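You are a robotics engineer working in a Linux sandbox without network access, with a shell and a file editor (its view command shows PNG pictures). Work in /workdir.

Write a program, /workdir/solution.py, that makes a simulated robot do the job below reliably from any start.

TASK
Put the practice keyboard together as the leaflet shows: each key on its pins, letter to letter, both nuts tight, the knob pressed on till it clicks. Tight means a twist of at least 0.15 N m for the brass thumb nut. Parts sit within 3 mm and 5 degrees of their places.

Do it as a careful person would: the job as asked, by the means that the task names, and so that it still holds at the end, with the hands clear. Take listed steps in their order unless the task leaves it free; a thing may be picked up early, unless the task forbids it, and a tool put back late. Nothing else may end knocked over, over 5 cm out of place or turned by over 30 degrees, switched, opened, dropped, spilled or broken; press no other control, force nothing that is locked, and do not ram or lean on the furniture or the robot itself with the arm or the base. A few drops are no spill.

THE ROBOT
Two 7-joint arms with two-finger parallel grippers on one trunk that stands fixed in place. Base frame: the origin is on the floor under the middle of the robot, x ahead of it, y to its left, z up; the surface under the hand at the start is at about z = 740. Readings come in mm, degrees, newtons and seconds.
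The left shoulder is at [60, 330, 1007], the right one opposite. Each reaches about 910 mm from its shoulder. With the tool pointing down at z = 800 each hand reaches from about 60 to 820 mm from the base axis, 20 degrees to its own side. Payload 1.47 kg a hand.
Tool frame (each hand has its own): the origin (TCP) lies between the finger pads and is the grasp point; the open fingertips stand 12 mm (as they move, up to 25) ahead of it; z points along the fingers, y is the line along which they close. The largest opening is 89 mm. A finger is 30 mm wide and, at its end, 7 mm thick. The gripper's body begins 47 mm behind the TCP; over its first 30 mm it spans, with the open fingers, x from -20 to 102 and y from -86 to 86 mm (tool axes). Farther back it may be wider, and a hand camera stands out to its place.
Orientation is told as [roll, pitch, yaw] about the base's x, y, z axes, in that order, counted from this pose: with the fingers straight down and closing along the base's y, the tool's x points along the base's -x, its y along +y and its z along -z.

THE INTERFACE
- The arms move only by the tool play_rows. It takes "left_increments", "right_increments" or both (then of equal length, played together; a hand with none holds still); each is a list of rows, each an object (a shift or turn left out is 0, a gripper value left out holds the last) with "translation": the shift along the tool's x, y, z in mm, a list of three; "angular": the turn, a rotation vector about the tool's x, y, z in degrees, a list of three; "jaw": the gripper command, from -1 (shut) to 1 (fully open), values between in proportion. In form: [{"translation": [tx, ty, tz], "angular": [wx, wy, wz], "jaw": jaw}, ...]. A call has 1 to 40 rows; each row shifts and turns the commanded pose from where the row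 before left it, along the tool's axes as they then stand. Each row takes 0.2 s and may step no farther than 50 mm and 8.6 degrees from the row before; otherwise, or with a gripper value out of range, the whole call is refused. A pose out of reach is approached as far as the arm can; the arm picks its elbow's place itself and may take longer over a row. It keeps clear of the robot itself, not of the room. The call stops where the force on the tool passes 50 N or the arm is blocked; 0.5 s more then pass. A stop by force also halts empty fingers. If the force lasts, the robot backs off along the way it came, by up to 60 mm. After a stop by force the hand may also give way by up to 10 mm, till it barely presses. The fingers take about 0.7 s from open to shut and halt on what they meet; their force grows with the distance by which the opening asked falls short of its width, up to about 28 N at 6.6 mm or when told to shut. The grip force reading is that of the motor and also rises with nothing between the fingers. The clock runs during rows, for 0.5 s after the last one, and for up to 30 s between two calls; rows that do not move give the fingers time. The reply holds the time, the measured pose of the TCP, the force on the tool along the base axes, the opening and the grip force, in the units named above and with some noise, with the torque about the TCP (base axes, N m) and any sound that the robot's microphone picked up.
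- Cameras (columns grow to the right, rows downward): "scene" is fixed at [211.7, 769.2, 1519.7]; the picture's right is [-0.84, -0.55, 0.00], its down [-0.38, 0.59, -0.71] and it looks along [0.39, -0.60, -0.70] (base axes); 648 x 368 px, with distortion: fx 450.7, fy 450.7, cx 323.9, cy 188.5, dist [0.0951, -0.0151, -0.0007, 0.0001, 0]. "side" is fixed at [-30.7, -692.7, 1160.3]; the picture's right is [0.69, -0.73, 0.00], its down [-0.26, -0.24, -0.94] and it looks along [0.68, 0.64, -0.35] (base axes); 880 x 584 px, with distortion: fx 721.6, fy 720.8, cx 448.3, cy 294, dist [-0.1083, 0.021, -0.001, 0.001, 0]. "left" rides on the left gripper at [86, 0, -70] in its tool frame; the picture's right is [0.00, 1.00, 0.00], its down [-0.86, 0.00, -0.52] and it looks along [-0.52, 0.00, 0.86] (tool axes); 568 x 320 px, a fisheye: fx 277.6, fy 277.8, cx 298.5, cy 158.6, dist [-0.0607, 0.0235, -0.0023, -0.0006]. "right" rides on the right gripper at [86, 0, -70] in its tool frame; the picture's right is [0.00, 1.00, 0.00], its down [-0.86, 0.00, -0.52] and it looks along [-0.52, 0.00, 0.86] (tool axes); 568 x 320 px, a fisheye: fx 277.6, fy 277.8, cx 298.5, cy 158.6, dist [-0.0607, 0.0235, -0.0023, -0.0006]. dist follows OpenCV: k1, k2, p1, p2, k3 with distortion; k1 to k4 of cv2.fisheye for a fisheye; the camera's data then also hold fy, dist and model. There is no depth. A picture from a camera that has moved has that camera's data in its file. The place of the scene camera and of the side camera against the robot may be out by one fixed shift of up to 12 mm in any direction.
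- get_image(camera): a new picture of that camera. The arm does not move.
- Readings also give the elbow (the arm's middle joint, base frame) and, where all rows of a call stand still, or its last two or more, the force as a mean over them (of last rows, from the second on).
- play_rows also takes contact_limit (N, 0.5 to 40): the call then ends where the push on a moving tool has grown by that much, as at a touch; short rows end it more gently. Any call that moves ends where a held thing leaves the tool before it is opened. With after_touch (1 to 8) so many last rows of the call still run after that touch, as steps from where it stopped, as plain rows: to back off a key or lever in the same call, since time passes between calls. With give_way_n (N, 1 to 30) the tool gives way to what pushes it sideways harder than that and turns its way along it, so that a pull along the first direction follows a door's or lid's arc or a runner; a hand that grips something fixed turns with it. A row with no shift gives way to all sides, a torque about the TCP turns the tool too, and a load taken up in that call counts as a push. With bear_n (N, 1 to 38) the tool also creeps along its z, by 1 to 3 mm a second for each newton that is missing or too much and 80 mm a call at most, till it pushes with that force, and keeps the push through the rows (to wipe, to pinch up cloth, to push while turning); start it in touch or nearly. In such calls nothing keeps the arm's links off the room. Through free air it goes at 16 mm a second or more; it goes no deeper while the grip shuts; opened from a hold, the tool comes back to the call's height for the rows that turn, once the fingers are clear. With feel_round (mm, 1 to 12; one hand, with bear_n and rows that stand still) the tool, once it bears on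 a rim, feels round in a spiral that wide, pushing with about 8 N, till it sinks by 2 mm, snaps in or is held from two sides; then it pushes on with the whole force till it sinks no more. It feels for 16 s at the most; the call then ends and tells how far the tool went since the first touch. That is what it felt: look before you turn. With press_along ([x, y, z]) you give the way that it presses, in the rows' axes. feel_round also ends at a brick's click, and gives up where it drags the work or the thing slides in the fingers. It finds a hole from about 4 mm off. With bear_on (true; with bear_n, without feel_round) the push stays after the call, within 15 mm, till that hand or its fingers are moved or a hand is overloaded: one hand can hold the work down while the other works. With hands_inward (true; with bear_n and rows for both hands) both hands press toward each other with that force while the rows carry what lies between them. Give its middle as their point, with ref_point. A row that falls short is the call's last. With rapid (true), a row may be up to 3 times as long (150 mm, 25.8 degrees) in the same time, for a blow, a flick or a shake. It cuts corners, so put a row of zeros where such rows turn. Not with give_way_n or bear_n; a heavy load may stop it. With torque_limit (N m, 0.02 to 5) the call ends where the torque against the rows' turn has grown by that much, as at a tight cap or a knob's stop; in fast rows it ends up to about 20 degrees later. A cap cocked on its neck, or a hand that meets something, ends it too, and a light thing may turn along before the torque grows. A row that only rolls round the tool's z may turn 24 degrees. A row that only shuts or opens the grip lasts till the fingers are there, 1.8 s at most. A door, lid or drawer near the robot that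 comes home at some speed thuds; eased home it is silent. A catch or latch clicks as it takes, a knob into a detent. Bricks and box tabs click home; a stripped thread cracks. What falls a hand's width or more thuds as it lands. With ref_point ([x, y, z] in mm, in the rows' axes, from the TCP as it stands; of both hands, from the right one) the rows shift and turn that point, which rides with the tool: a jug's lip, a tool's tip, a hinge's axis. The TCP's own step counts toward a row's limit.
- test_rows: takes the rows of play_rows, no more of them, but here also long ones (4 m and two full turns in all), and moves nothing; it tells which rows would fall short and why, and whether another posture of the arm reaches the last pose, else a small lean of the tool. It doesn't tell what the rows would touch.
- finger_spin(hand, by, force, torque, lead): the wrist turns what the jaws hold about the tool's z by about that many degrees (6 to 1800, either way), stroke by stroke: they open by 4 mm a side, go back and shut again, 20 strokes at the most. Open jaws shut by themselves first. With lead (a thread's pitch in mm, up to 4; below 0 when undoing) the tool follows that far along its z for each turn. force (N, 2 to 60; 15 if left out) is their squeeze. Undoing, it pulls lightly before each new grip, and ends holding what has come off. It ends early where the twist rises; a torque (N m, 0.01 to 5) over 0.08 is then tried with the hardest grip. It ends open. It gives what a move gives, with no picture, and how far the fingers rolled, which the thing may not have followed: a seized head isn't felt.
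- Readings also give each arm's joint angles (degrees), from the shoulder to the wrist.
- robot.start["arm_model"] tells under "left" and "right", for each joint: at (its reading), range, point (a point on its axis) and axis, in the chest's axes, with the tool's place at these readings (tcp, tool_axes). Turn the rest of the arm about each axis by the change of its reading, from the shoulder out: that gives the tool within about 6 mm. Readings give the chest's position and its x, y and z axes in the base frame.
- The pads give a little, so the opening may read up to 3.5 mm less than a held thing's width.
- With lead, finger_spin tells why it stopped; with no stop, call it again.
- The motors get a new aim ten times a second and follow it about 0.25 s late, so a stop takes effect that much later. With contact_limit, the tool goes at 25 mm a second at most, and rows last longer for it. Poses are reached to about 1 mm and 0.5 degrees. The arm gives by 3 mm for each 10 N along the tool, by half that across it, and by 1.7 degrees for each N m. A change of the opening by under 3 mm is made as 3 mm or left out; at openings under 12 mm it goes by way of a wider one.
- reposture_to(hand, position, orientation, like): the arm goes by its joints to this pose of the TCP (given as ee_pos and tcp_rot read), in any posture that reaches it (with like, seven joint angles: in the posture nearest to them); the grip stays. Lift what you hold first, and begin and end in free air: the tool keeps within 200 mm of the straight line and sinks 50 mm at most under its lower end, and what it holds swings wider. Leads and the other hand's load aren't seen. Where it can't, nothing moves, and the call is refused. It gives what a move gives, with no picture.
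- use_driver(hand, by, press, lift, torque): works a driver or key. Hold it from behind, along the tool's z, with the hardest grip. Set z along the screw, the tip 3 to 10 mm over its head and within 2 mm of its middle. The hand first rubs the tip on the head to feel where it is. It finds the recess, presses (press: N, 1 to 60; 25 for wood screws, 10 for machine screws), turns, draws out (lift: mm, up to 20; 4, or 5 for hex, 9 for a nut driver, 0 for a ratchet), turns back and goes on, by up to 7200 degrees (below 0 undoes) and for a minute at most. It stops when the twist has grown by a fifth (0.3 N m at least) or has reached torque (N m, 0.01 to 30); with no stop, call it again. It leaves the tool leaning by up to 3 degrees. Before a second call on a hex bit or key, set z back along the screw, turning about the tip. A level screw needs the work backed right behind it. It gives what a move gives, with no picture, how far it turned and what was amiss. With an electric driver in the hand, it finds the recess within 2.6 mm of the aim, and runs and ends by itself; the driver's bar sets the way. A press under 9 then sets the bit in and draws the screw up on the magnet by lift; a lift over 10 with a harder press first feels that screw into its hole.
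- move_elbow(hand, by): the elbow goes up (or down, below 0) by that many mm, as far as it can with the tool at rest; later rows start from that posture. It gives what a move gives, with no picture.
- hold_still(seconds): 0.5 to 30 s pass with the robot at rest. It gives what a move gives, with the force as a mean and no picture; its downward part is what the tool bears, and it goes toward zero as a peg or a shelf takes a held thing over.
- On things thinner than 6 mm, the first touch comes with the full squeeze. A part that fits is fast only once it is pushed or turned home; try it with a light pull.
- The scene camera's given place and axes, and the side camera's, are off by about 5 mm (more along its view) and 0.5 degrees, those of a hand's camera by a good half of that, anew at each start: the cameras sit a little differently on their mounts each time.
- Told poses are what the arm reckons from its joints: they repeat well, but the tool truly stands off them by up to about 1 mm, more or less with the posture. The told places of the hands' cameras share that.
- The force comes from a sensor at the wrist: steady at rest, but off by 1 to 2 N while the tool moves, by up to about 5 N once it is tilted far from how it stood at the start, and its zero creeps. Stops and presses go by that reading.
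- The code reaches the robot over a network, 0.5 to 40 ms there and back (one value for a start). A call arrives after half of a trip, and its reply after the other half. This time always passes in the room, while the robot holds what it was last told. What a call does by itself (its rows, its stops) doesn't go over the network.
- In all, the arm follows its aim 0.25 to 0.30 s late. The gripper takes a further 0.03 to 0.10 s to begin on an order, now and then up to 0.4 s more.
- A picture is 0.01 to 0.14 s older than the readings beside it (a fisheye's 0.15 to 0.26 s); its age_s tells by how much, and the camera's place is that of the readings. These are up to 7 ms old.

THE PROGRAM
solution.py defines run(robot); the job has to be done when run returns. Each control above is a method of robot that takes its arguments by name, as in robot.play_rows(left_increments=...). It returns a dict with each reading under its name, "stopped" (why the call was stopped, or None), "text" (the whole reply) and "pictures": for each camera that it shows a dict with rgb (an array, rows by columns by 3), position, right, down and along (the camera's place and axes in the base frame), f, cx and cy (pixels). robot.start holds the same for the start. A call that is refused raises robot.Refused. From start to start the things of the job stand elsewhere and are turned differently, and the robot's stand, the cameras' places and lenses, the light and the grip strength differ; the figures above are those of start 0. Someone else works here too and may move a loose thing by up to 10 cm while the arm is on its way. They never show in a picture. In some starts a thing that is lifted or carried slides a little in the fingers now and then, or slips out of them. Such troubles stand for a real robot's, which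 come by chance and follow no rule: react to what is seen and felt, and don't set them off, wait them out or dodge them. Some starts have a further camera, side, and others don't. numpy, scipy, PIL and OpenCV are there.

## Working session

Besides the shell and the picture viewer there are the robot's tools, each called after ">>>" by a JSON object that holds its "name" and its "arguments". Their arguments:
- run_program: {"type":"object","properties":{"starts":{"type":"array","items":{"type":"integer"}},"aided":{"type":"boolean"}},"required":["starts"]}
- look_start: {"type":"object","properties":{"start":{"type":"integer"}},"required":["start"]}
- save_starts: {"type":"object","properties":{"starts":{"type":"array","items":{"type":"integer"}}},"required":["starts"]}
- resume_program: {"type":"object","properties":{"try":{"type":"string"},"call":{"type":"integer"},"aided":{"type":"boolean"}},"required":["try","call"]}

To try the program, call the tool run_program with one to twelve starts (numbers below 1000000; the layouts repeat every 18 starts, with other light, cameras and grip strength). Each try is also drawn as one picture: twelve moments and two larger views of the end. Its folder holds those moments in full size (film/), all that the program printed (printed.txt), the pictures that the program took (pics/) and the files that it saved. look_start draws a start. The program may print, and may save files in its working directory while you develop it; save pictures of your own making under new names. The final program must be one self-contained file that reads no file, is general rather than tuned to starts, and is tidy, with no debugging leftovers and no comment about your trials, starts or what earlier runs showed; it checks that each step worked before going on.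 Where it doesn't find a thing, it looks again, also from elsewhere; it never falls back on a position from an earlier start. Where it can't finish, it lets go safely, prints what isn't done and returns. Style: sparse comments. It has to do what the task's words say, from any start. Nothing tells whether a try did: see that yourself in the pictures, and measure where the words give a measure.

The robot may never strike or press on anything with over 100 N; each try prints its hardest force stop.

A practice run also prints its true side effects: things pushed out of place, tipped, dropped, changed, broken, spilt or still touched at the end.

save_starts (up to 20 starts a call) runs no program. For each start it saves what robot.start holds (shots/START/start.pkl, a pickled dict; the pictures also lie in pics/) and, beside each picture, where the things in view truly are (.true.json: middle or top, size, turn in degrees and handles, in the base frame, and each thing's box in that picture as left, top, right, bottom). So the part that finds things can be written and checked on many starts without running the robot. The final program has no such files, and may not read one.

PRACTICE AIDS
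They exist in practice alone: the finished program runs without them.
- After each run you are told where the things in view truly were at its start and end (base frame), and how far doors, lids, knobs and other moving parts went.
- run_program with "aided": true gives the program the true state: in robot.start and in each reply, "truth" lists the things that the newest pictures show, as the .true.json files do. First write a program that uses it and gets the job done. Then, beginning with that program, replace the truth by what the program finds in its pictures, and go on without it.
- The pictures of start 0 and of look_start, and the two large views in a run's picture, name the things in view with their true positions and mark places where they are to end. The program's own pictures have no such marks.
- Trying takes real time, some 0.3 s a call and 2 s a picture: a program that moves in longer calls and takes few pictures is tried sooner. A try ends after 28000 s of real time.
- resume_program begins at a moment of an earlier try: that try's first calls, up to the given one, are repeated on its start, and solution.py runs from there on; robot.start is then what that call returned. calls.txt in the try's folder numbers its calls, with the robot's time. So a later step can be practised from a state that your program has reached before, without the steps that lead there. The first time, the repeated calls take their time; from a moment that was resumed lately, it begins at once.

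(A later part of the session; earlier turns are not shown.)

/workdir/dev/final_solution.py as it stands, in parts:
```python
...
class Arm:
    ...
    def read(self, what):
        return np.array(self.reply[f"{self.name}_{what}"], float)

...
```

```bash
cd /workdir/dev; sed -n 1980,2340p final_solution.py
```

```text
        offsets = [(0, 0, lift) for lift in (0, 3, 6, 9)]
        if not is_round(part.shape):
            offsets += [(4, 0, 9), (-4, 0, 9), (0, -12, 9)]
        for offset in offsets:
            aimed = Part(part.shape, part.pose @ frame(offset))
            grip, spot = plan_fetching(self.arms, aimed, self.seats(part.shape), relief)
            plans += [(grip.cost + 12 * np.abs(offset).sum(), aimed, grip, spot)] if grip else []
        cost, part, grip, spot = min(plans, key=lambda plan: plan[0], default=(math.inf, part, None, None))
        if cost > Relief.CLASH:
            raise Trouble(f"the {part.shape.name} cannot be taken where it lies")
        self.use(grip.arm)
        self.travel(grip.arm.within_reach(backed(part.pose @ grip.before, 70)), grip.opening)
        self.grasp(part, grip, 12)
        self.lay(spot)
        self.inspect(part)

    def tip_over(self):
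        """Lays a held nut or knob down a quarter turn nearer to upright."""
        part = self.held
        shape = part.shape.upright if part.shape.angle == 90 else TUMBLED[part.shape.upright][0]
        tipped = frame(shape.middle + 2 * UP, turn([0, TIP_TO - TIP_FROM, 0]))
        part.hold = tipped @ shifted(part.hold, -part.shape.middle)
        part.shape = shape
        self.put_aside()
        if not self.inspect(part):
            self.search(shape.upright)

    def hand_over(self):
        """Passes a held key to the other hand, which takes it from its top side and lays it down."""
        giver, taker, part = self.arm, self.other(self.arm), self.held
        hold, width = fitting_hold(part.shape.upright)
        hold = backed(hold, -2)
        self.travel(waiting_pose(giver.side))
        giver.move(offering_pose(part.shape, giver.side) @ part.hold)
        goal = giver.aim @ inverse(part.hold) @ part.shape.roll @ hold
        taker.parked = False
        taker.move(waiting_pose(taker.side), backed(goal, 40), opening=width + 24)
        giver.rest()
        self.check_grip()
        left = taker.touch(goal, 4, 4)
        if left > 3 or abs(taker.grip(0) - width) > 2.5:
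            raise Trouble(f"the other hand missed the {part.shape.name}")
        self.arm, part.shape, part.hold, part.width = taker, part.shape.upright, hold, taker.opening
        self.dismiss(giver)
        taker.rest()
        self.check_grip()
        self.put_aside()

    def dismiss(self, arm):
        """Takes one hand away from where the two have met."""
        arm.rest()
        arm.resync()
        arm.grip(arm.opening + 20)
        arm.move(backed(arm.aim, 45), waiting_pose(arm.side), arm.home)
        arm.lift_elbow()
        arm.parked = True

    # -- fitting

    def free_places(self, shape):
        return [place for place in dict(STEPS)[shape] if all(part.place != place for part in self.fitted)]

    def seats(self, shape):
        """The poses that a part is to be brought to next."""
        if shape.angle:
            return [waiting_pose(side) @ inverse(fitting_hold(shape)[0]) for side in (1, -1)
                    if is_round(shape) or offering_pose(shape, side)[2, 2] > -0.3]
        seats = [seat for place in self.free_places(shape) for seat in twins(shape, self.base @ frame(place))]
        return [seat for seat in seats if abs(wrap(yaw_of(seat))) < 35] if is_round(shape) else seats

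    def pick(self, shape):
        """Takes a part of this shape for its next step, fetching it nearer first if need be; tells its seat."""
        for attempt in range(4):
            seats = self.seats(shape)
            plans = [(part, *plan_fitting(self.arms, part, seats, self.relief(part)))
                     for part in self.loose if part.shape is shape]
            if not plans:
                raise Trouble(f"no {shape.name} was found")
            part, grip, pose, seat = min(plans, key=lambda plan: plan[1].cost)
            if grip.cost < 150 * (1 + attempt):
                part.pose = pose
                self.take(part, grip)
                return seat
            self.fetch(part, seats, attempt)
        raise Trouble(f"the {shape.name} could not be brought within reach")

    def fit(self, shape):
        """Fits one part of this shape."""
        for _ in range(4):
            ways = [part.shape for part in self.loose if part.shape.upright is shape]
            if ways and shape not in ways:
                self.pick(min(ways, key=lambda way: abs(way.angle)))
                (self.tip_over if is_round(shape) else self.hand_over)()
        seat = self.pick(shape)
        local = inverse(self.base) @ seat
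        place = min(self.free_places(shape), key=lambda place: math.dist(place, local[:3, 3]))
        {PANEL: self.fit_panel, NUT: self.fit_nut, KNOB: self.fit_knob}.get(shape, self.fit_key)(local)
        self.note(shape, place)

    def note(self, shape, place):
        part = Part(shape, self.base @ frame(place))
        part.place = place
        self.fitted.append(part)

    def finish(self, shape, place):
        """Goes on with a part that already stands on its pins or post."""
        hold = fitting_hold(shape)[0]
        yaws = (60, 90, 120) if is_round(shape) else (0,)
        options = itertools.product(self.arms, [flat(*place, yaw) for yaw in yaws])
        arm, local = min(options, key=lambda each: strain(each[0], self.base @ each[1] @ hold) + 20 * each[0].parked)
        self.use(arm)
        self.travel(raised(self.base @ local @ hold, 45), 40)
        view = arm.look()
        self.sight_base(view)
        self.focus = apply(self.base, place)
        if not is_round(shape):
            self.press_home(shape, local, arm.aim[:3, :3])
        elif max(rated([view], shape, raised(self.base @ local, height)).merit for height in (1, 5)) < 0.45:
            raise Trouble(f"the {shape.name} is not where it was")
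        elif shape is NUT:
            arm.settle(raised(self.base @ local @ hold, 26))
            if arm.touch(raised(arm.aim, -22), 3, 3) > 3:
                arm.follow([raised(arm.aim, 25)])
                raise Trouble("the fingers missed the nut")
            self.tighten(local)
        else:
            self.click_on(local, self.base @ local)
        self.note(shape, place)

    def hover(self, local, offset):
        """Brings the held part near its seat and looks at both; tells the seat's pose."""
        part = self.held
        self.travel(self.base @ shifted(local, offset) @ part.hold)
        view = self.arm.look()
        self.check_grip()
        if part.shape is not BLACK_KEY:
            self.sight_held(view)
        if not self.sight_base(view):
            if part.shape is PANEL or not self.find_base():
                raise Trouble("the keyboard's base is not where it was")
            self.travel(self.base @ shifted(local, offset) @ part.hold)
            self.sight_base(self.arm.look())
        self.focus = apply(self.base, local[:3, 3])
        return self.base @ local

    def descend(self, goal, height):
        """Comes straight down to a pose from this height; tells how far above it something was in the way."""
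        arm = self.arm
        arm.settle(raised(goal, height))
        stopped = arm.touch(raised(arm.aim, goal[2, 3] - arm.pose[2, 3]), 3, 2)
        self.check_grip()
        return arm.pose[2, 3] - goal[2, 3] if stopped else 0.0

    def lower(self, seat, height, enough, tries, drop=None):
        """Lowers the held part to a pose, or by a drop below any earlier stop, yielding sideways or trying offsets."""
        arm, calm = self.arm, self.arm.load
        for x, y, yaw in tries:
            goal = seat @ flat(x, y, 0, yaw) @ self.held.hold
            for _ in range(3):
                left = self.descend(goal, height)
                if left < enough:
                    return
                if drop:
                    enough = max(enough, left - drop)
                load, height = arm.load - calm, left + 3
                arm.follow([raised(arm.aim, 3)])
                push = np.linalg.norm(load[:2])
                if push < 1.5:
                    break
                twist = turn([0, 0, np.clip(load[5], -0.3, 0.3)])
                goal = frame(goal[:3, 3] + (*(0.7 * load[:2] / push), 0), twist @ goal[:3, :3])
        raise Trouble(f"the {self.held.shape.name} did not go down")

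    def press(self, top, force):
        """Pushes on a point from above with the shut fingers; tells how far above it they stopped."""
        arm = self.arm
        goal = frame(top + tip_length(0) * UP, arm.aim[:3, :3])
        arm.move(raised(goal, 18 if force > 3 else 32), opening=0)
        arm.touch(raised(goal, -2), 3, 2)
        if force > 3:
            arm.touch(raised(arm.aim, -force / 2), force, 1)
        height = arm.pose[2, 3] - goal[2, 3]
        arm.move(raised(goal, max(height, 0) + 18))
        return height

    def seen_in_place(self, shape, local, pose=None):
        """Looks, from a second side if need be, whether a part sits on its seat."""
        arm = self.arm
        arm.move(raised(arm.aim, 20))
        for yaw in (0, 35):
            if pose is None or yaw:
                target = apply(self.base @ local, shape.middle * (1, 1, 0))
                pose = arm.eye_on(target, 230 if shape is PANEL else 190, yaw * arm.side)
            self.travel(pose, 80)
            view = arm.look()
            self.sight_base(view)
            if self.sits(view, shape, self.base @ local):
                return True
        return False

    def confirm(self, shape, local, pose):
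        """Checks a part that was let go over its pins."""
        axes = self.arm.aim[:3, :3]
        if not self.seen_in_place(shape, local, pose):
            self.press_home(shape, local, axes)

    def press_home(self, shape, local, axes):
        """Presses lightly on a part that may have stuck on its pins."""
        for spot in {BLACK_KEY: [(0, 10, 27)], PANEL: box((0, -90, 90), (0,), (12,))}.get(shape, [(0, -46, KEY_TOP)]):
            self.travel(frame(apply(self.base @ local, spot) + 70 * UP, axes))
            height = self.press(apply(self.base @ local, spot), 3)
        if height > 1.5 or not self.seen_in_place(shape, local):
            raise Trouble(f"the {shape.name} is not on its pins")

    def fit_key(self, local):
        shape = self.held.shape
        if shape is BLACK_KEY:
            self.lower(raised(self.hover(local, (0, -26, 32)), -0.5), 26, 7, KEY_TRIES)
            self.let_go(7)
            self.confirm(shape, local, shifted(self.arm.aim, (-30, 0, 50)))
        else:
            self.lower(raised(self.hover(local, (0, 0, 36)), 8.5), 26, 4, KEY_TRIES)
            self.let_go(7)
            self.confirm(shape, local, raised(self.arm.aim, 50))

    def fit_panel(self, local):
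        seat = self.hover(local, (0, -30, 34))
        self.arm.move(raised(self.arm.aim, 16), raised(seat, 50) @ self.held.hold)
        self.lower(raised(seat, 8), 21, 4, PANEL_TRIES)
        self.let_go(10)
        self.confirm(PANEL, local, self.arm.eye_on(apply(self.base, (0, 10, DECK_Z)), 230, 0, 5))

    def fit_nut(self, local):
        """Turns the nut on its stud under a light push till a light pull shows that the thread has taken."""
        arm, height = self.arm, 17
        seat = self.hover(local, (0, 0, 27))
        seat = seat @ flat(0, 0, 0, max(0, 150 - arm.wind) * (arm.side > 0))
        for offset in ROUND_TRIES:
            goal = shifted(seat, offset) @ self.held.hold
            height = self.descend(goal, height) + 5
            arm.bear([{"angular": [0, 0, 15]}] * 8, 4)
            arm.follow([raised(arm.aim, 1.5)])
            if arm.touch(raised(arm.aim, 7), 4.5, 1.2):
                self.held, slide = None, arm.pose[2, 3] - goal[2, 3] - 5
                if slide > 2:
                    arm.grip(32)
                    arm.touch(raised(arm.aim, -slide), 3, 2)
                return self.tighten(local)
        raise Trouble("the nut did not take its thread")

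    def tighten(self, local):
        """Spins a nut down till it is tight, putting the hand back to its height as it creeps."""
        arm, goal = self.arm, self.base @ local @ fitting_hold(NUT)[0]
        for _ in range(8):
            stopped = arm.call("finger_spin", hand=arm.name, by=760, force=15, torque=TWIST, lead=0.8)
            arm.resync()
            if stopped:
                break
            if abs(creep := arm.aim[2, 3] - goal[2, 3] - 2) > 0.5:
                arm.touch(tool(arm.aim[:3, 3] - creep * UP, split(arm.aim)[0]), 3, 2)
        arm.grip(36)
        if not (self.seen_in_place(NUT, local) and "rose to the torque" in (stopped or "")):
            raise Trouble("the nut did not come tight")

    def fit_knob(self, local):
        arm = self.arm
        seat = self.hover(local, (0, 0, 28))
        arm.clicked = False
        goal = seat @ self.held.hold
        left = self.descend(goal, 17)
        if left > 6.4:
            arm.follow([raised(arm.aim, 7)])
            top = self.descend(goal @ frame((0, 6, 0)), left + 7)
            arm.follow([raised(arm.aim, 3)])
            self.lower(seat, top + 3, top - 1.4, ROUND_TRIES, 1.4)
        arm.touch(raised(arm.aim, -8), 10, 1.5)
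        self.let_go(10)
        arm.move(raised(arm.aim, 30))
        self.click_on(local, seat)

    def click_on(self, local, seat):
        arm = self.arm
        for force in (20, 32, 40):
            if not arm.clicked:
                self.press(apply(seat, (0, 0, KNOB.high[2])), force)
        if not (self.seen_in_place(KNOB, local) and arm.clicked):
            raise Trouble("the knob did not click on")

    # -- the whole

    def free_hand(self):
        arm = self.arm
        if not self.other(arm).parked:
            self.dismiss(self.other(arm))
        arm.rest()
        arm.resync()
        rise = 21 if arm.aim[2, 3] < TABLE + 120 else 1
        if self.held and self.holding() and not arm.touch(raised(arm.aim, rise), 6, 2):
            arm.unflip()
            arm.unwind()
            return self.put_aside()
        if self.held:
            self.held, self.focus = None, arm.pose[:3, 3]
            arm.grip(arm.opening + 10)
        arm.touch(raised(arm.aim, max(1, TABLE + 120 - arm.aim[2, 3])), 8, 5)
        arm.rest()
        arm.resync()
        arm.unflip()
        arm.unwind()

    def begin(self):
        for _ in range(2):
            try:
                return self.set_up()
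            except SETBACKS:
                self.free_hand()
        self.set_up()

    def assemble(self):
        for shape, _ in STEPS:
            setbacks, recovered = 0, True
            while self.free_places(shape):
                try:
                    if recovered:
                        self.fit(shape)
                    else:
                        self.free_hand()
                        self.find_base()
                        self.search(shape)
                        recovered = True
                except SETBACKS as trouble:
                    print(f"Setback with the {shape.name}:", trouble)
                    setbacks, recovered = setbacks + 1, False
                    if setbacks > 8:
                        raise

    def withdraw(self):
        """Lays down what is held, right below the hand if nothing else works, and takes both hands clear."""
        for attempt in range(4):
            with contextlib.suppress(*SETBACKS):
                if self.held and attempt > 1:
                    self.arm.touch(raised(self.arm.aim, TABLE - self.arm.aim[2, 3]), 3, 5)
                    self.let_go(14)
                if self.held or self.arm.pose[2, 3] < TABLE + 100:
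                    self.free_hand()
                for arm in sorted(self.arms, key=lambda arm: arm is not self.arm):
                    self.park(arm)
                return


def run(robot):
    job = Job(robot)
    try:
        job.begin()
        job.assemble()
    except SETBACKS as trouble:
        print("Stopped:", trouble)
    finally:
        job.withdraw()
        left = [f"{count} x {shape.name}" for shape, count in job.stock().items() if count]
        print("Not fitted: " + ", ".join(left) if left else "The keyboard is together.")
```

```bash
cd /workdir/dev; cat > /tmp/un.py <<'EOF'
import ast,re,collections
src=open('final_solution.py').read(); t=ast.parse(src)
names=collections.Counter(re.findall(r'[A-Za-z_]\w*',src))
for n in ast.walk(t):
    if isinstance(n,(ast.FunctionDef,ast.ClassDef)) and names[n.name]<2: print('unused def',n.name)
for n in t.body:
    if isinstance(n,ast.Assign):
        for x in ast.walk(n.targets[0]):
            if isinstance(x,ast.Name) and names[x.id]<2: print('unused const',x.id)
for f in ast.walk(t):
    if isinstance(f,ast.FunctionDef):
        st={x.id for x in ast.walk(f) if isinstance(x,ast.Name) and isinstance(x.ctx,ast.Store)}|{a.arg for a in f.args.args}
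        ld={x.id for x in ast.walk(f) if isinstance(x,ast.Name) and isinstance(x.ctx,ast.Load)}
        u=st-ld-{'_','self'}
        if u: print(f.name,u)
import builtins
alln={x.id for x in ast.walk(t) if isinstance(x,ast.Name) and isinstance(x.ctx,ast.Store)}|{a.arg for a in ast.walk(t) if isinstance(a,ast.arg)}|{n.name for n in ast.walk(t) if isinstance(n,(ast.FunctionDef,ast.ClassDef,ast.ExceptHandler))}|set(dir(builtins))|{(a.asname or a.name) for a in ast.walk(t) if isinstance(a,ast.alias)}
print({x.id for x in ast.walk(t) if isinstance(x,ast.Name)}-alln)
attrs=collections.Counter(x.attr for x in ast.walk(t) if isinstance(x,ast.Attribute) and isinstance(x.ctx,ast.Load))
print({x.attr for x in ast.walk(t) if isinstance(x,ast.Attribute) and isinstance(x.ctx,ast.Store) and not attrs[x.attr]})
EOF
python3 /tmp/un.py; cd ../runs; for r in 033_start152 035_start170 035_start172 035_start177 035_start179; do echo == $r; grep -n -B4 -A3 'missed' $r/log.txt | cut -c1-220; done
```

```text
set()
set()
== 033_start152
222-[453 644] plan top panel 0 [745.08  58.98 744.83] left 1007 66
223-[453 644] fetch top panel left 59 [ 5.28  0.93 28.93] (9.999999999999996, array([-3.47, 19.7 ])) [674. 336. 740.] 120
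224-[456 650] view 63 left
225-[456 650] take top panel 0 0.96 0 [ 1.36  0.17  0.58  0.   -0.    0.18]
226:[461 656] missed 0.0 53.2
227:[463 658] TROUBLE Trouble('the fingers missed the top panel') [743.4  68.9 780. ]
228-[463 658] checkpoint 463
229-[466 664] travel left 167 3 [487.16  88.44 905.8 ]
230-[466 664] travel left 167 3 [487.16  88.44 905.8 ]
== 035_start170
221-[444 625] plan top panel 0 [745.62  59.69 745.12] left 1008 66
222-[444 625] fetch top panel left 58 [ 5.28  0.93 28.93] (9.999999999999996, array([-3.47, 19.7 ])) [674. 336. 740.] 120
223-[447 631] view 63 left
224-[447 631] take top panel 0 0.99 0 [ 0.93  0.54  0.25 -0.   -0.   -0.14]
225:[452 636] missed 0.0 53.5
226:[454 639] TROUBLE Trouble('the fingers missed the top panel') [743.7  69.7 778.2]
227-[454 639] checkpoint 454
228-[457 646] travel left 165 3 [487.79  88.54 905.8 ]
229-[457 646] travel left 165 3 [487.79  88.54 905.8 ]
== 035_start172
124-[245 382] plan E 0 [533.73 402.12 748.12] right 1011 38.5
125-[245 382] fetch E left 31 [  0.   -46.    27.63] (-89.99999999999999, array([ 0., -0.])) [386.  48. 740.] -150
126-[249 393] view 40 left
127-[249 393] take E 0 0.99 0 [-0.28  0.19  0.07 -0.    0.   -0.07]
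128:[254 398] missed 0.0 13.1
129:[256 400] TROUBLE Trouble('the fingers missed the E') [486.4 401.6 786. ]
130-[256 400] checkpoint 256
131-[262 413] view 41 left
132-[262 413] base [ 0.56 -0.6  -0.21  0.    0.   -0.03] 173 70 0 0.99 [0.06 0.07 0.03]
== 035_start177
109-[222 342] checkpoint 222
110-[222 342] plan D 0 [ 553.36 -106.97  748.17] left 30 38.5
111-[225 349] view 37 left
112-[225 349] take D 0 0.94 0 [ 0.35 -0.43  0.19 -0.   -0.   -0.29]
113:[230 355] missed 0.0 0.0
114:[232 357] TROUBLE Trouble('the fingers missed the D') [ 599.6 -107.3  787. ]
115-[232 357] checkpoint 232
116-[238 370] view 38 left
117-[238 370] base [ 0.53  0.15  0.33 -0.   -0.    0.01] 148 68 0 0.98 [0.06 0.08 0.03]
== 035_start179
127-[266 406] checkpoint 266
128-[266 406] plan F 0 [ 815.56 -270.15  748.3 ] right 69 38.5
129-[271 420] view 42 right
130-[271 420] take F 0 0.96 0 [-0.21  0.13 -0.01 -0.    0.    0.1 ]
131:[276 426] missed 0.0 0.0
132:[278 428] TROUBLE Trouble('the fingers missed the F') [ 773.7 -282.4  786. ]
133-[278 428] checkpoint 278
134-[285 447] elbow 54 [ 289.  -320.9 1197. ] [ 219.  -253.1 1245.9] -115.6 -134.5 [-0.32 -0.3   0.17  0.1   0.2   0.  ] None
135-[287 448] view 43 right
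```

```bash
cd /workdir/dev; cp final_solution.py ../solution.py; mkdir -p bak8; cp p[0-9]*.py final_solution.py bak8/; cd ../runs; for r in 035_start172:E 035_start177:D 035_start179:F; do grep -n "plan ${r#*:} " ${r%:*}/log.txt | cut -c1-120; done; ls /workdir
```

```text
124:[245 382] plan E 0 [533.73 402.12 748.12] right 1011 38.5
145:[283 448] plan E 0 [462.89 407.   747.53] left 39 38.5
110:[222 342] plan D 0 [ 553.36 -106.97  748.17] left 30 38.5
129:[256 395] plan D 0 [470.27 -85.06 747.89] left 1119 38.5
138:[275 442] plan D 0 [386.87 -72.5  748.  ] right 12 38.5
128:[266 406] plan F 0 [ 815.56 -270.15  748.3 ] right 69 38.5
149:[306 480] plan F 0 [ 735.91 -233.71  747.71] right 39 38.5
__pycache__
dev
pics
runs
shots
solution.py
start0
```

>>> {"name": "run_program", "arguments": {"starts": [180,181,182,183,184,185,186,187,188,189,190,191]}}

```text
start 180: the program ran to its end; ended at 1260 s after 642 calls; force stops 0; side effects: none; picture: runs/036_start180/film.png
truly, at the start (base frame, mm): low c piano key middle [885.0, 386.0, 748.0], turned -158.0 degrees; black piano key middle [683.0, 232.0, 753.0], turned 113.0 degrees; note d piano key middle [497.0, -327.0, 748.0], turned -81.0 degrees; black piano key middle [476.0, 138.0, 753.0], turned -36.0 degrees; note e piano key middle [576.0, 349.0, 748.0], turned -94.0 degrees; note f piano key middle [768.0, -241.0, 748.0], turned 82.0 degrees; black piano key middle [684.0, -383.0, 753.0], turned -149.0 degrees; note g piano key middle [453.0, 291.0, 748.0], turned 90.0 degrees; black piano key middle [662.0, 419.0, 753.0], turned 77.0 degrees; note a piano key middle [572.0, -186.0, 748.0], turned -97.0 degrees; black piano key middle [751.0, -158.0, 753.0], turned -119.0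 degrees; note b piano key middle [644.0, 514.0, 748.0], turned 71.0 degrees; high c piano key middle [710.0, 297.0, 748.0], turned -93.0 degrees; top panel middle [800.0, 43.0, 746.0], turned -84.0 degrees; brass thumb nut middle [884.0, -251.0, 748.0], turned 121.0 degrees; brass thumb nut middle [772.0, -297.0, 748.0], turned 18.0 degrees
truly, at the end (base frame, mm): low c piano key middle [624.0, 98.0, 770.0], turned -90.0 degrees; black piano key middle [650.0, 61.0, 775.0], turned -90.0 degrees; note d piano key middle [625.0, 75.0, 770.0], turned -90.0 degrees; black piano key middle [649.0, 89.0, 775.0], turned -90.0 degrees; note e piano key middle [625.0, 51.0, 770.0], turned -90.0 degrees; note f piano key middle [625.0, 28.0, 770.0], turned -90.0 degrees; black piano key middle [649.0, -8.0, 775.0], turned -90.0 degrees; note g piano key middle [624.0, 4.0, 770.0], turned -90.0 degrees; black piano key middle [649.0, 20.0, 775.0], turned -90.0 degrees; note a piano key middle [625.0, -19.0, 770.0], turned -90.0 degrees; black piano key middle [650.0, -35.0, 775.0], turned -90.0 degrees; note b piano key middle [625.0, -43.0, 770.0], turned -90.0 degrees; high c piano key middle [624.0, -66.0, 770.0], turned -90.0 degrees; top panel middle [688.0, 41.0, 785.0], turned -90.0 degrees; brass thumb nut middle [689.0, 176.0, 799.0], turned -111.0 degrees; brass thumb nut middle [689.0, -96.0, 799.0], turned 30.0 degrees
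Setback with the E: the E slipped
Setback with the nut: the right arm was stopped: stopped in row 2 (right hand): the held thing left the tool; the commanded pose is now the measured one
The keyboard is together.

start 181: the program ran to its end; ended at 1152 s after 576 calls; force stops 0; side effects: none; picture: runs/036_start181/film.png
truly, at the start (base frame, mm): low c piano key middle [752.0, 362.0, 748.0], turned -102.0 degrees; black piano key middle [529.0, 283.0, 753.0], turned -95.0 degrees; note d piano key middle [761.0, -261.0, 748.0], turned 131.0 degrees; black piano key middle [416.0, -296.0, 753.0], turned 134.0 degrees; note e piano key middle [514.0, 538.0, 748.0], turned -90.0 degrees; note f piano key middle [594.0, -246.0, 748.0], turned -70.0 degrees; black piano key middle [646.0, -353.0, 753.0], turned -163.0 degrees; note g piano key middle [466.0, 379.0, 748.0], turned 111.0 degrees; black piano key middle [643.0, 602.0, 753.0], turned 160.0 degrees; note a piano key middle [421.0, -18.0, 748.0], turned -156.0 degrees; black piano key middle [792.0, 14.0, 753.0], turned 179.0 degrees; note b piano key middle [768.0, 446.0, 748.0], turned -113.0 degrees; high c piano key middle [721.0, 305.0, 748.0], turned -87.0 degrees; top panel middle [723.0, 65.0, 746.0], turned -88.0 degrees; brass thumb nut middle [507.0, -125.0, 748.0], turned 42.0 degrees; brass thumb nut middle [423.0, -203.0, 748.0], turned 82.0 degrees
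truly, at the end (base frame, mm): low c piano key middle [576.0, 149.0, 770.0], turned -90.0 degrees; black piano key middle [600.0, 140.0, 775.0], turned -90.0 degrees; note d piano key middle [576.0, 126.0, 770.0], turned -90.0 degrees; black piano key middle [600.0, 44.0, 775.0], turned -90.0 degrees; note e piano key middle [576.0, 103.0, 770.0], turned -90.0 degrees; note f piano key middle [575.0, 79.0, 770.0], turned -90.0 degrees; black piano key middle [600.0, 17.0, 775.0], turned -90.0 degrees; note g piano key middle [576.0, 55.0, 770.0], turned -90.0 degrees; black piano key middle [600.0, 70.0, 775.0], turned -90.0 degrees; note a piano key middle [576.0, 32.0, 770.0], turned -90.0 degrees; black piano key middle [601.0, 112.0, 775.0], turned -90.0 degrees; note b piano key middle [576.0, 9.0, 770.0], turned -90.0 degrees; high c piano key middle [576.0, -15.0, 770.0], turned -90.0 degrees; top panel middle [640.0, 91.0, 785.0], turned -90.0 degrees; brass thumb nut middle [640.0, -45.0, 799.0], turned 166.0 degrees; brass thumb nut middle [639.0, 227.0, 799.0], turned -155.0 degrees
Setback with the D: the D is not where it was
The keyboard is together.

start 182: the program ran to its end; ended at 1185 s after 582 calls; force stops 0; side effects: none; picture: runs/036_start182/film.png
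truly, at the start (base frame, mm): low c piano key middle [854.0, 506.0, 748.0], turned -109.0 degrees; black piano key middle [549.0, 574.0, 753.0], turned -87.0 degrees; note d piano key middle [606.0, -228.0, 748.0], turned 95.0 degrees; black piano key middle [733.0, -268.0, 753.0], turned -37.0 degrees; note e piano key middle [535.0, 495.0, 748.0], turned -76.0 degrees; note f piano key middle [848.0, -179.0, 748.0], turned -103.0 degrees; black piano key middle [431.0, -257.0, 753.0], turned 166.0 degrees; note g piano key middle [400.0, 385.0, 748.0], turned -79.0 degrees; black piano key middle [576.0, 378.0, 753.0], turned -57.0 degrees; note a piano key middle [352.0, 64.0, 748.0], turned 172.0 degrees; black piano key middle [576.0, -103.0, 753.0], turned 87.0 degrees; note b piano key middle [723.0, 416.0, 748.0], turned -92.0 degrees; high c piano key middle [380.0, 227.0, 748.0], turned 32.0 degrees; top panel middle [719.0, 194.0, 746.0], turned -87.0 degrees; brass thumb nut middle [765.0, -120.0, 748.0], turned 81.0 degrees; brass thumb nut middle [665.0, -137.0, 748.0], turned -54.0 degrees
truly, at the end (base frame, mm): low c piano key middle [576.0, 198.0, 770.0], turned -91.0 degrees; black piano key middle [599.0, 119.0, 775.0], turned -91.0 degrees; note d piano key middle [575.0, 174.0, 770.0], turned -91.0 degrees; black piano key middle [600.0, 188.0, 775.0], turned -91.0 degrees; note e piano key middle [575.0, 151.0, 770.0], turned -91.0 degrees; note f piano key middle [575.0, 127.0, 770.0], turned -91.0 degrees; black piano key middle [599.0, 92.0, 775.0], turned -91.0 degrees; note g piano key middle [574.0, 104.0, 770.0], turned -91.0 degrees; black piano key middle [600.0, 159.0, 775.0], turned -91.0 degrees; note a piano key middle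 [574.0, 80.0, 770.0], turned -91.0 degrees; black piano key middle [598.0, 65.0, 775.0], turned -91.0 degrees; note b piano key middle [574.0, 57.0, 770.0], turned -91.0 degrees; high c piano key middle [574.0, 34.0, 770.0], turned -91.0 degrees; top panel middle [639.0, 139.0, 785.0], turned -91.0 degrees; brass thumb nut middle [640.0, 275.0, 799.0], turned -164.0 degrees; brass thumb nut middle [637.0, 3.0, 799.0], turned -60.0 degrees
Setback with the F: the F is not where it was
The keyboard is together.

start 183: the program ran to its end; ended at 1314 s after 668 calls; force stops 0; side effects: none; picture: runs/036_start183/film.png
truly, at the start (base frame, mm): low c piano key middle [685.0, 342.0, 748.0], turned -83.0 degrees; black piano key middle [539.0, 337.0, 753.0], turned -75.0 degrees; note d piano key middle [477.0, -148.0, 748.0], turned 69.0 degrees; black piano key middle [741.0, -321.0, 753.0], turned -138.0 degrees; note e piano key middle [511.0, 387.0, 748.0], turned -89.0 degrees; note f piano key middle [762.0, -154.0, 748.0], turned -71.0 degrees; black piano key middle [345.0, -188.0, 753.0], turned 31.0 degrees; note g piano key middle [370.0, 250.0, 748.0], turned 67.0 degrees; black piano key middle [572.0, 433.0, 753.0], turned -77.0 degrees; note a piano key middle [778.0, -235.0, 748.0], turned -94.0 degrees; black piano key middle [481.0, -318.0, 753.0], turned -102.0 degrees; note b piano key middle [832.0, 456.0, 748.0], turned 129.0 degrees; high c piano key middle [705.0, 295.0, 748.0], turned -90.0 degrees; top panel middle [740.0, 112.0, 746.0], turned -82.0 degrees; brass thumb nut middle [619.0, -206.0, 748.0], turned 20.0 degrees; brass thumb nut middle [706.0, -83.0, 748.0], turned 163.0 degrees
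truly, at the end (base frame, mm): low c piano key middle [575.0, 147.0, 770.0], turned -90.0 degrees; black piano key middle [599.0, 138.0, 775.0], turned -90.0 degrees; note d piano key middle [574.0, 124.0, 770.0], turned -90.0 degrees; black piano key middle [599.0, 15.0, 775.0], turned -90.0 degrees; note e piano key middle [574.0, 100.0, 770.0], turned -90.0 degrees; note f piano key middle [574.0, 77.0, 770.0], turned -90.0 degrees; black piano key middle [598.0, 68.0, 775.0], turned -90.0 degrees; note g piano key middle [574.0, 54.0, 770.0], turned -90.0 degrees; black piano key middle [599.0, 110.0, 775.0], turned -90.0 degrees; note a piano key middle [573.0, 30.0, 770.0], turned -90.0 degrees; black piano key middle [599.0, 42.0, 775.0], turned -90.0 degrees; note b piano key middle [574.0, 7.0, 770.0], turned -90.0 degrees; high c piano key middle [574.0, -17.0, 770.0], turned -90.0 degrees; top panel middle [638.0, 90.0, 785.0], turned -90.0 degrees; brass thumb nut middle [638.0, 225.0, 799.0], turned 65.0 degrees; brass thumb nut middle [638.0, -47.0, 799.0], turned 151.0 degrees
Setback with the F: the right arm was stopped: stopped in row 5 (right hand): the held thing left the tool; the commanded pose is now the measured one
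Setback with the F: the right arm was stopped: stopped in row 4 (right hand): the held thing left the tool; the commanded pose is now the measured one
Setback with the F: the right arm was stopped: stopped in row 6 (right hand): the held thing left the tool; the commanded pose is now the measured one
The keyboard is together.

start 184: the program ran to its end; ended at 1130 s after 553 calls; force stops 0; side effects: none; picture: runs/036_start184/film.png
truly, at the start (base frame, mm): low c piano key middle [633.0, 381.0, 748.0], turned 110.0 degrees; black piano key middle [391.0, 141.0, 753.0], turned 103.0 degrees; note d piano key middle [747.0, -303.0, 748.0], turned -18.0 degrees; black piano key middle [382.0, -51.0, 753.0], turned 85.0 degrees; note e piano key middle [573.0, 492.0, 748.0], turned 77.0 degrees; note f piano key middle [585.0, -260.0, 748.0], turned -1.0 degrees; black piano key middle [450.0, -339.0, 753.0], turned -127.0 degrees; note g piano key middle [281.0, 275.0, 748.0], turned 100.0 degrees; black piano key middle [415.0, 426.0, 753.0], turned -5.0 degrees; note a piano key middle [442.0, -172.0, 748.0], turned 79.0 degrees; black piano key middle [637.0, -129.0, 753.0], turned -85.0 degrees; note b piano key middle [849.0, 352.0, 748.0], turned -35.0 degrees; high c piano key middle [642.0, 292.0, 748.0], turned -94.0 degrees; top panel middle [728.0, 87.0, 746.0], turned -83.0 degrees; brass thumb nut middle [613.0, -392.0, 748.0], turned 26.0 degrees; brass thumb nut middle [660.0, -192.0, 748.0], turned 158.0 degrees
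truly, at the end (base frame, mm): low c piano key middle [574.0, 148.0, 770.0], turned -90.0 degrees; black piano key middle [598.0, 110.0, 775.0], turned -90.0 degrees; note d piano key middle [574.0, 124.0, 770.0], turned -90.0 degrees; black piano key middle [598.0, 69.0, 775.0], turned -91.0 degrees; note e piano key middle [574.0, 101.0, 770.0], turned -90.0 degrees; note f piano key middle [573.0, 77.0, 770.0], turned -90.0 degrees; black piano key middle [598.0, 42.0, 775.0], turned -90.0 degrees; note g piano key middle [573.0, 54.0, 770.0], turned -91.0 degrees; black piano key middle [598.0, 138.0, 775.0], turned -91.0 degrees; note a piano key middle [573.0, 30.0, 770.0], turned -91.0 degrees; black piano key middle [598.0, 15.0, 775.0], turned -90.0 degrees; note b piano key middle [574.0, 7.0, 770.0], turned -90.0 degrees; high c piano key middle [574.0, -17.0, 770.0], turned -90.0 degrees; top panel middle [638.0, 89.0, 785.0], turned -90.0 degrees; brass thumb nut middle [638.0, 225.0, 799.0], turned -162.0 degrees; brass thumb nut middle [637.0, -47.0, 799.0], turned 169.0 degrees
Setback with the E: the fingers missed the E
The keyboard is together.

start 185: the program ran to its end; ended at 1020 s after 507 calls; force stops 0; side effects: none; picture: runs/036_start185/film.png
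truly, at the start (base frame, mm): low c piano key middle [607.0, 324.0, 748.0], turned 102.0 degrees; black piano key middle [440.0, 127.0, 753.0], turned 5.0 degrees; note d piano key middle [722.0, -278.0, 748.0], turned 171.0 degrees; black piano key middle [359.0, -69.0, 753.0], turned -77.0 degrees; note e piano key middle [716.0, 536.0, 748.0], turned 97.0 degrees; note f piano key middle [704.0, -161.0, 748.0], turned -94.0 degrees; black piano key middle [530.0, -297.0, 753.0], turned 102.0 degrees; note g piano key middle [328.0, 333.0, 748.0], turned -146.0 degrees; black piano key middle [444.0, 532.0, 753.0], turned -126.0 degrees; note a piano key middle [538.0, -217.0, 748.0], turned 59.0 degrees; black piano key middle [412.0, 36.0, 753.0], turned 106.0 degrees; note b piano key middle [540.0, 529.0, 748.0], turned 2.0 degrees; high c piano key middle [724.0, 391.0, 748.0], turned 96.0 degrees; top panel middle [710.0, 86.0, 746.0], turned -90.0 degrees; brass thumb nut middle [376.0, -256.0, 748.0], turned -59.0 degrees; brass thumb nut middle [533.0, -361.0, 748.0], turned -120.0 degrees
truly, at the end (base frame, mm): low c piano key middle [576.0, 148.0, 770.0], turned -91.0 degrees; black piano key middle [601.0, 109.0, 775.0], turned -90.0 degrees; note d piano key middle [576.0, 124.0, 770.0], turned -91.0 degrees; black piano key middle [599.0, 14.0, 775.0], turned -91.0 degrees; note e piano key middle [576.0, 100.0, 770.0], turned -91.0 degrees; note f piano key middle [576.0, 77.0, 770.0], turned -91.0 degrees; black piano key middle [600.0, 41.0, 775.0], turned -91.0 degrees; note g piano key middle [575.0, 53.0, 770.0], turned -91.0 degrees; black piano key middle [601.0, 137.0, 775.0], turned -90.0 degrees; note a piano key middle [575.0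, 30.0, 770.0], turned -91.0 degrees; black piano key middle [600.0, 68.0, 775.0], turned -91.0 degrees; note b piano key middle [574.0, 7.0, 770.0], turned -91.0 degrees; high c piano key middle [574.0, -17.0, 770.0], turned -91.0 degrees; top panel middle [639.0, 88.0, 785.0], turned -91.0 degrees; brass thumb nut middle [638.0, -48.0, 799.0], turned -57.0 degrees; brass thumb nut middle [641.0, 224.0, 799.0], turned 4.0 degrees
The keyboard is together.

start 186: the program ran to its end; ended at 1102 s after 539 calls; force stops 0; side effects: none; picture: runs/036_start186/film.png
truly, at the start (base frame, mm): low c piano key middle [751.0, 290.0, 748.0], turned -75.0 degrees; black piano key middle [634.0, 404.0, 753.0], turned -17.0 degrees; note d piano key middle [653.0, -324.0, 748.0], turned 97.0 degrees; black piano key middle [448.0, -136.0, 753.0], turned 4.0 degrees; note e piano key middle [552.0, 562.0, 748.0], turned 64.0 degrees; note f piano key middle [852.0, -321.0, 748.0], turned -33.0 degrees; black piano key middle [358.0, -139.0, 753.0], turned 52.0 degrees; note g piano key middle [517.0, 341.0, 748.0], turned -81.0 degrees; black piano key middle [760.0, 518.0, 753.0], turned -83.0 degrees; note a piano key middle [394.0, 19.0, 748.0], turned -137.0 degrees; black piano key middle [517.0, -159.0, 753.0], turned 180.0 degrees; note b piano key middle [792.0, 415.0, 748.0], turned -74.0 degrees; high c piano key middle [445.0, 475.0, 748.0], turned 97.0 degrees; top panel middle [770.0, 80.0, 746.0], turned -91.0 degrees; brass thumb nut middle [827.0, 71.0, 748.0], turned -171.0 degrees; brass thumb nut middle [682.0, -181.0, 748.0], turned 148.0 degrees
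truly, at the end (base frame, mm): low c piano key middle [623.0, 149.0, 770.0], turned -90.0 degrees; black piano key middle [648.0, 139.0, 775.0], turned -90.0 degrees; note d piano key middle [624.0, 125.0, 770.0], turned -90.0 degrees; black piano key middle [649.0, 43.0, 775.0], turned -90.0 degrees; note e piano key middle [624.0, 102.0, 770.0], turned -90.0 degrees; note f piano key middle [624.0, 78.0, 770.0], turned -90.0 degrees; black piano key middle [649.0, 70.0, 775.0], turned -90.0 degrees; note g piano key middle [625.0, 55.0, 770.0], turned -90.0 degrees; black piano key middle [649.0, 111.0, 775.0], turned -90.0 degrees; note a piano key middle [625.0, 31.0, 770.0], turned -90.0 degrees; black piano key middle [649.0, 16.0, 775.0], turned -90.0 degrees; note b piano key middle [624.0, 7.0, 770.0], turned -90.0 degrees; high c piano key middle [625.0, -16.0, 770.0], turned -90.0 degrees; top panel middle [688.0, 90.0, 785.0], turned -90.0 degrees; brass thumb nut middle [687.0, 226.0, 799.0], turned -161.0 degrees; brass thumb nut middle [689.0, -46.0, 799.0], turned 152.0 degrees
The keyboard is together.

start 187: the program ran to its end; ended at 1083 s after 541 calls; force stops 0; side effects: none; picture: runs/036_start187/film.png
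truly, at the start (base frame, mm): low c piano key middle [723.0, 284.0, 748.0], turned -89.0 degrees; black piano key middle [501.0, 237.0, 753.0], turned -83.0 degrees; note d piano key middle [770.0, -361.0, 748.0], turned -127.0 degrees; black piano key middle [377.0, 73.0, 753.0], turned -75.0 degrees; note e piano key middle [381.0, 428.0, 748.0], turned -120.0 degrees; note f piano key middle [698.0, -210.0, 748.0], turned -88.0 degrees; black piano key middle [482.0, -376.0, 753.0], turned -59.0 degrees; note g piano key middle [554.0, 358.0, 748.0], turned 122.0 degrees; black piano key middle [704.0, 493.0, 753.0], turned 39.0 degrees; note a piano key middle [576.0, -219.0, 748.0], turned 7.0 degrees; black piano key middle [692.0, -155.0, 753.0], turned -104.0 degrees; note b piano key middle [841.0, 350.0, 748.0], turned 84.0 degrees; high c piano key middle [703.0, 230.0, 748.0], turned -100.0 degrees; top panel middle [735.0, 30.0, 746.0], turned -88.0 degrees; brass thumb nut middle [511.0, -176.0, 748.0], turned 45.0 degrees; brass thumb nut middle [533.0, -440.0, 748.0], turned 3.0 degrees
truly, at the end (base frame, mm): low c piano key middle [573.0, 98.0, 770.0], turned -89.0 degrees; black piano key middle [598.0, 89.0, 775.0], turned -90.0 degrees; note d piano key middle [574.0, 75.0, 770.0], turned -90.0 degrees; black piano key middle [599.0, 61.0, 775.0], turned -90.0 degrees; note e piano key middle [574.0, 52.0, 770.0], turned -90.0 degrees; note f piano key middle [574.0, 28.0, 770.0], turned -90.0 degrees; black piano key middle [599.0, -7.0, 775.0], turned -90.0 degrees; note g piano key middle [574.0, 5.0, 770.0], turned -89.0 degrees; black piano key middle [599.0, 20.0, 775.0], turned -90.0 degrees; note a piano key middle [575.0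, -19.0, 770.0], turned -89.0 degrees; black piano key middle [600.0, -34.0, 775.0], turned -89.0 degrees; note b piano key middle [575.0, -42.0, 770.0], turned -90.0 degrees; high c piano key middle [574.0, -66.0, 770.0], turned -89.0 degrees; top panel middle [638.0, 42.0, 785.0], turned -90.0 degrees; brass thumb nut middle [639.0, -95.0, 799.0], turned 33.0 degrees; brass thumb nut middle [637.0, 177.0, 799.0], turned -159.0 degrees
The keyboard is together.

start 188: the program ran to its end; ended at 1501 s after 811 calls; force stops 0; side effects: none; picture: runs/036_start188/film.png
truly, at the start (base frame, mm): low c piano key middle [700.0, 353.0, 748.0], turned -91.0 degrees; black piano key middle [545.0, 282.0, 753.0], turned -93.0 degrees; note d piano key middle [433.0, -223.0, 748.0], turned -92.0 degrees; black piano key middle [879.0, -256.0, 753.0], turned -114.0 degrees; note e piano key middle [523.0, 422.0, 748.0], turned -67.0 degrees; note f piano key middle [706.0, -193.0, 748.0], turned 74.0 degrees; black piano key middle [459.0, -286.0, 753.0], turned -85.0 degrees; note g piano key middle [486.0, 340.0, 748.0], turned -83.0 degrees; black piano key middle [363.0, 201.0, 753.0], turned 147.0 degrees; note a piano key middle [504.0, -150.0, 748.0], turned -116.0 degrees; black piano key middle [609.0, -273.0, 753.0], turned -77.0 degrees; note b piano key middle [759.0, 409.0, 748.0], turned -85.0 degrees; high c piano key middle [696.0, 305.0, 748.0], turned -88.0 degrees; top panel middle [745.0, 59.0, 746.0], turned -93.0 degrees; brass thumb nut middle [403.0, 64.0, 748.0], turned -145.0 degrees; brass thumb nut middle [663.0, -338.0, 748.0], turned -179.0 degrees
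truly, at the end (base frame, mm): low c piano key middle [574.0, 148.0, 770.0], turned -90.0 degrees; black piano key middle [600.0, 111.0, 775.0], turned -90.0 degrees; note d piano key middle [575.0, 124.0, 770.0], turned -90.0 degrees; black piano key middle [600.0, 70.0, 775.0], turned -90.0 degrees; note e piano key middle [575.0, 102.0, 770.0], turned -89.0 degrees; note f piano key middle [575.0, 78.0, 770.0], turned -90.0 degrees; black piano key middle [599.0, 43.0, 775.0], turned -90.0 degrees; note g piano key middle [575.0, 54.0, 770.0], turned -90.0 degrees; black piano key middle [600.0, 139.0, 775.0], turned -90.0 degrees; note a piano key middle [575.0, 31.0, 770.0], turned -90.0 degrees; black piano key middle [600.0, 16.0, 775.0], turned -90.0 degrees; note b piano key middle [575.0, 8.0, 770.0], turned -90.0 degrees; high c piano key middle [575.0, -16.0, 770.0], turned -90.0 degrees; top panel middle [639.0, 91.0, 785.0], turned -90.0 degrees; brass thumb nut middle [640.0, -46.0, 799.0], turned -40.0 degrees; brass thumb nut middle [639.0, 226.0, 799.0], turned 62.0 degrees
Setback with the top panel: the fingers missed the top panel
Setback with the nut: the fingers missed the nut
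Setback with the nut: the right arm was stopped: stopped in row 5 (right hand): the held thing left the tool; the commanded pose is now the measured one
Setback with the nut: the left arm was stopped: stopped in row 7 (left hand): the held thing left the tool; the commanded pose is now the measured one
The keyboard is together.

start 189: the program ran to its end; ended at 1112 s after 569 calls; force stops 0; side effects: none; picture: runs/036_start189/film.png
truly, at the start (base frame, mm): low c piano key middle [592.0, 419.0, 748.0], turned -22.0 degrees; black piano key middle [432.0, 106.0, 753.0], turned -163.0 degrees; note d piano key middle [518.0, -222.0, 748.0], turned -85.0 degrees; black piano key middle [579.0, -153.0, 753.0], turned -109.0 degrees; note e piano key middle [493.0, 489.0, 748.0], turned -176.0 degrees; note f piano key middle [771.0, -228.0, 748.0], turned 89.0 degrees; black piano key middle [719.0, -359.0, 753.0], turned 61.0 degrees; note g piano key middle [367.0, 208.0, 748.0], turned -99.0 degrees; black piano key middle [684.0, 598.0, 753.0], turned -62.0 degrees; note a piano key middle [426.0, -158.0, 748.0], turned -77.0 degrees; black piano key middle [661.0, -254.0, 753.0], turned 2.0 degrees; note b piano key middle [749.0, 451.0, 748.0], turned -172.0 degrees; high c piano key middle [639.0, 308.0, 748.0], turned -97.0 degrees; top panel middle [715.0, 119.0, 746.0], turned -92.0 degrees; brass thumb nut middle [796.0, -297.0, 748.0], turned 98.0 degrees; brass thumb nut middle [735.0, -283.0, 748.0], turned 12.0 degrees
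truly, at the end (base frame, mm): low c piano key middle [574.0, 148.0, 770.0], turned -90.0 degrees; black piano key middle [599.0, 110.0, 775.0], turned -90.0 degrees; note d piano key middle [574.0, 124.0, 770.0], turned -90.0 degrees; black piano key middle [599.0, 15.0, 775.0], turned -90.0 degrees; note e piano key middle [574.0, 101.0, 770.0], turned -90.0 degrees; note f piano key middle [574.0, 78.0, 770.0], turned -90.0 degrees; black piano key middle [599.0, 69.0, 775.0], turned -90.0 degrees; note g piano key middle [574.0, 54.0, 770.0], turned -90.0 degrees; black piano key middle [599.0, 138.0, 775.0], turned -90.0 degrees; note a piano key middle [574.0, 30.0, 770.0], turned -90.0 degrees; black piano key middle [598.0, 42.0, 775.0], turned -89.0 degrees; note b piano key middle [574.0, 7.0, 770.0], turned -90.0 degrees; high c piano key middle [574.0, -17.0, 770.0], turned -90.0 degrees; top panel middle [637.0, 90.0, 785.0], turned -90.0 degrees; brass thumb nut middle [638.0, 225.0, 799.0], turned 153.0 degrees; brass thumb nut middle [638.0, -47.0, 799.0], turned -15.0 degrees
Setback with the D: the fingers missed the D
The keyboard is together.

start 190: the program ran to its end; ended at 1174 s after 587 calls; force stops 0; side effects: none; picture: runs/036_start190/film.png
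truly, at the start (base frame, mm): low c piano key middle [679.0, 340.0, 748.0], turned -92.0 degrees; black piano key middle [418.0, 348.0, 753.0], turned -81.0 degrees; note d piano key middle [467.0, -178.0, 748.0], turned 49.0 degrees; black piano key middle [395.0, -292.0, 753.0], turned -73.0 degrees; note e piano key middle [533.0, 402.0, 748.0], turned -89.0 degrees; note f piano key middle [801.0, -316.0, 748.0], turned -156.0 degrees; black piano key middle [609.0, -365.0, 753.0], turned -119.0 degrees; note g piano key middle [453.0, 555.0, 748.0], turned -134.0 degrees; black piano key middle [529.0, 301.0, 753.0], turned -89.0 degrees; note a piano key middle [425.0, 215.0, 748.0], turned -16.0 degrees; black piano key middle [418.0, -21.0, 753.0], turned 16.0 degrees; note b piano key middle [656.0, 478.0, 748.0], turned -68.0 degrees; high c piano key middle [696.0, 289.0, 748.0], turned -87.0 degrees; top panel middle [737.0, 102.0, 746.0], turned -100.0 degrees; brass thumb nut middle [628.0, -117.0, 748.0], turned -6.0 degrees; brass thumb nut middle [894.0, -157.0, 748.0], turned -14.0 degrees
truly, at the end (base frame, mm): low c piano key middle [575.0, 147.0, 770.0], turned -90.0 degrees; black piano key middle [600.0, 109.0, 775.0], turned -90.0 degrees; note d piano key middle [575.0, 124.0, 770.0], turned -91.0 degrees; black piano key middle [599.0, 69.0, 775.0], turned -91.0 degrees; note e piano key middle [574.0, 101.0, 770.0], turned -91.0 degrees; note f piano key middle [574.0, 77.0, 770.0], turned -90.0 degrees; black piano key middle [598.0, 15.0, 775.0], turned -90.0 degrees; note g piano key middle [575.0, 54.0, 770.0], turned -90.0 degrees; black piano key middle [600.0, 138.0, 775.0], turned -91.0 degrees; note a piano key middle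 [574.0, 30.0, 770.0], turned -90.0 degrees; black piano key middle [599.0, 42.0, 775.0], turned -90.0 degrees; note b piano key middle [573.0, 6.0, 770.0], turned -90.0 degrees; high c piano key middle [573.0, -17.0, 770.0], turned -91.0 degrees; top panel middle [639.0, 89.0, 785.0], turned -90.0 degrees; brass thumb nut middle [637.0, -47.0, 799.0], turned 6.0 degrees; brass thumb nut middle [640.0, 225.0, 799.0], turned -124.0 degrees
Setback with the black key: the black key slipped
The keyboard is together.

start 191: the program ran to its end; ended at 1159 s after 581 calls; force stops 0; side effects: none; picture: runs/036_start191/film.png
truly, at the start (base frame, mm): low c piano key middle [688.0, 352.0, 748.0], turned -88.0 degrees; black piano key middle [351.0, 220.0, 753.0], turned 71.0 degrees; note d piano key middle [402.0, -108.0, 748.0], turned -86.0 degrees; black piano key middle [365.0, -61.0, 753.0], turned 81.0 degrees; note e piano key middle [510.0, 551.0, 748.0], turned 108.0 degrees; note f piano key middle [732.0, -248.0, 748.0], turned -74.0 degrees; black piano key middle [464.0, -240.0, 753.0], turned -157.0 degrees; note g piano key middle [477.0, 385.0, 748.0], turned 93.0 degrees; black piano key middle [627.0, 467.0, 753.0], turned 109.0 degrees; note a piano key middle [576.0, -126.0, 748.0], turned -66.0 degrees; black piano key middle [727.0, -181.0, 753.0], turned 95.0 degrees; note b piano key middle [807.0, 502.0, 748.0], turned 156.0 degrees; high c piano key middle [678.0, 289.0, 748.0], turned -99.0 degrees; top panel middle [733.0, 76.0, 746.0], turned -95.0 degrees; brass thumb nut middle [412.0, 2.0, 748.0], turned 154.0 degrees; brass thumb nut middle [572.0, -294.0, 748.0], turned 34.0 degrees
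truly, at the end (base frame, mm): low c piano key middle [574.0, 149.0, 770.0], turned -91.0 degrees; black piano key middle [598.0, 139.0, 775.0], turned -90.0 degrees; note d piano key middle [573.0, 125.0, 770.0], turned -91.0 degrees; black piano key middle [598.0, 69.0, 775.0], turned -90.0 degrees; note e piano key middle [573.0, 102.0, 770.0], turned -90.0 degrees; note f piano key middle [573.0, 78.0, 770.0], turned -90.0 degrees; black piano key middle [598.0, 16.0, 775.0], turned -91.0 degrees; note g piano key middle [573.0, 55.0, 770.0], turned -91.0 degrees; black piano key middle [598.0, 111.0, 775.0], turned -91.0 degrees; note a piano key middle [573.0, 31.0, 770.0], turned -91.0 degrees; black piano key middle [598.0, 43.0, 775.0], turned -90.0 degrees; note b piano key middle [573.0, 8.0, 770.0], turned -90.0 degrees; high c piano key middle [573.0, -16.0, 770.0], turned -90.0 degrees; top panel middle [637.0, 90.0, 785.0], turned -90.0 degrees; brass thumb nut middle [637.0, -46.0, 799.0], turned -139.0 degrees; brass thumb nut middle [638.0, 226.0, 799.0], turned 80.0 degrees
Setback with the low C: the fingers missed the low C
Setback with the G: the left arm was stopped: stopped in row 6 (left hand): the held thing left the tool; the commanded pose is now the measured one
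The keyboard is together.
```

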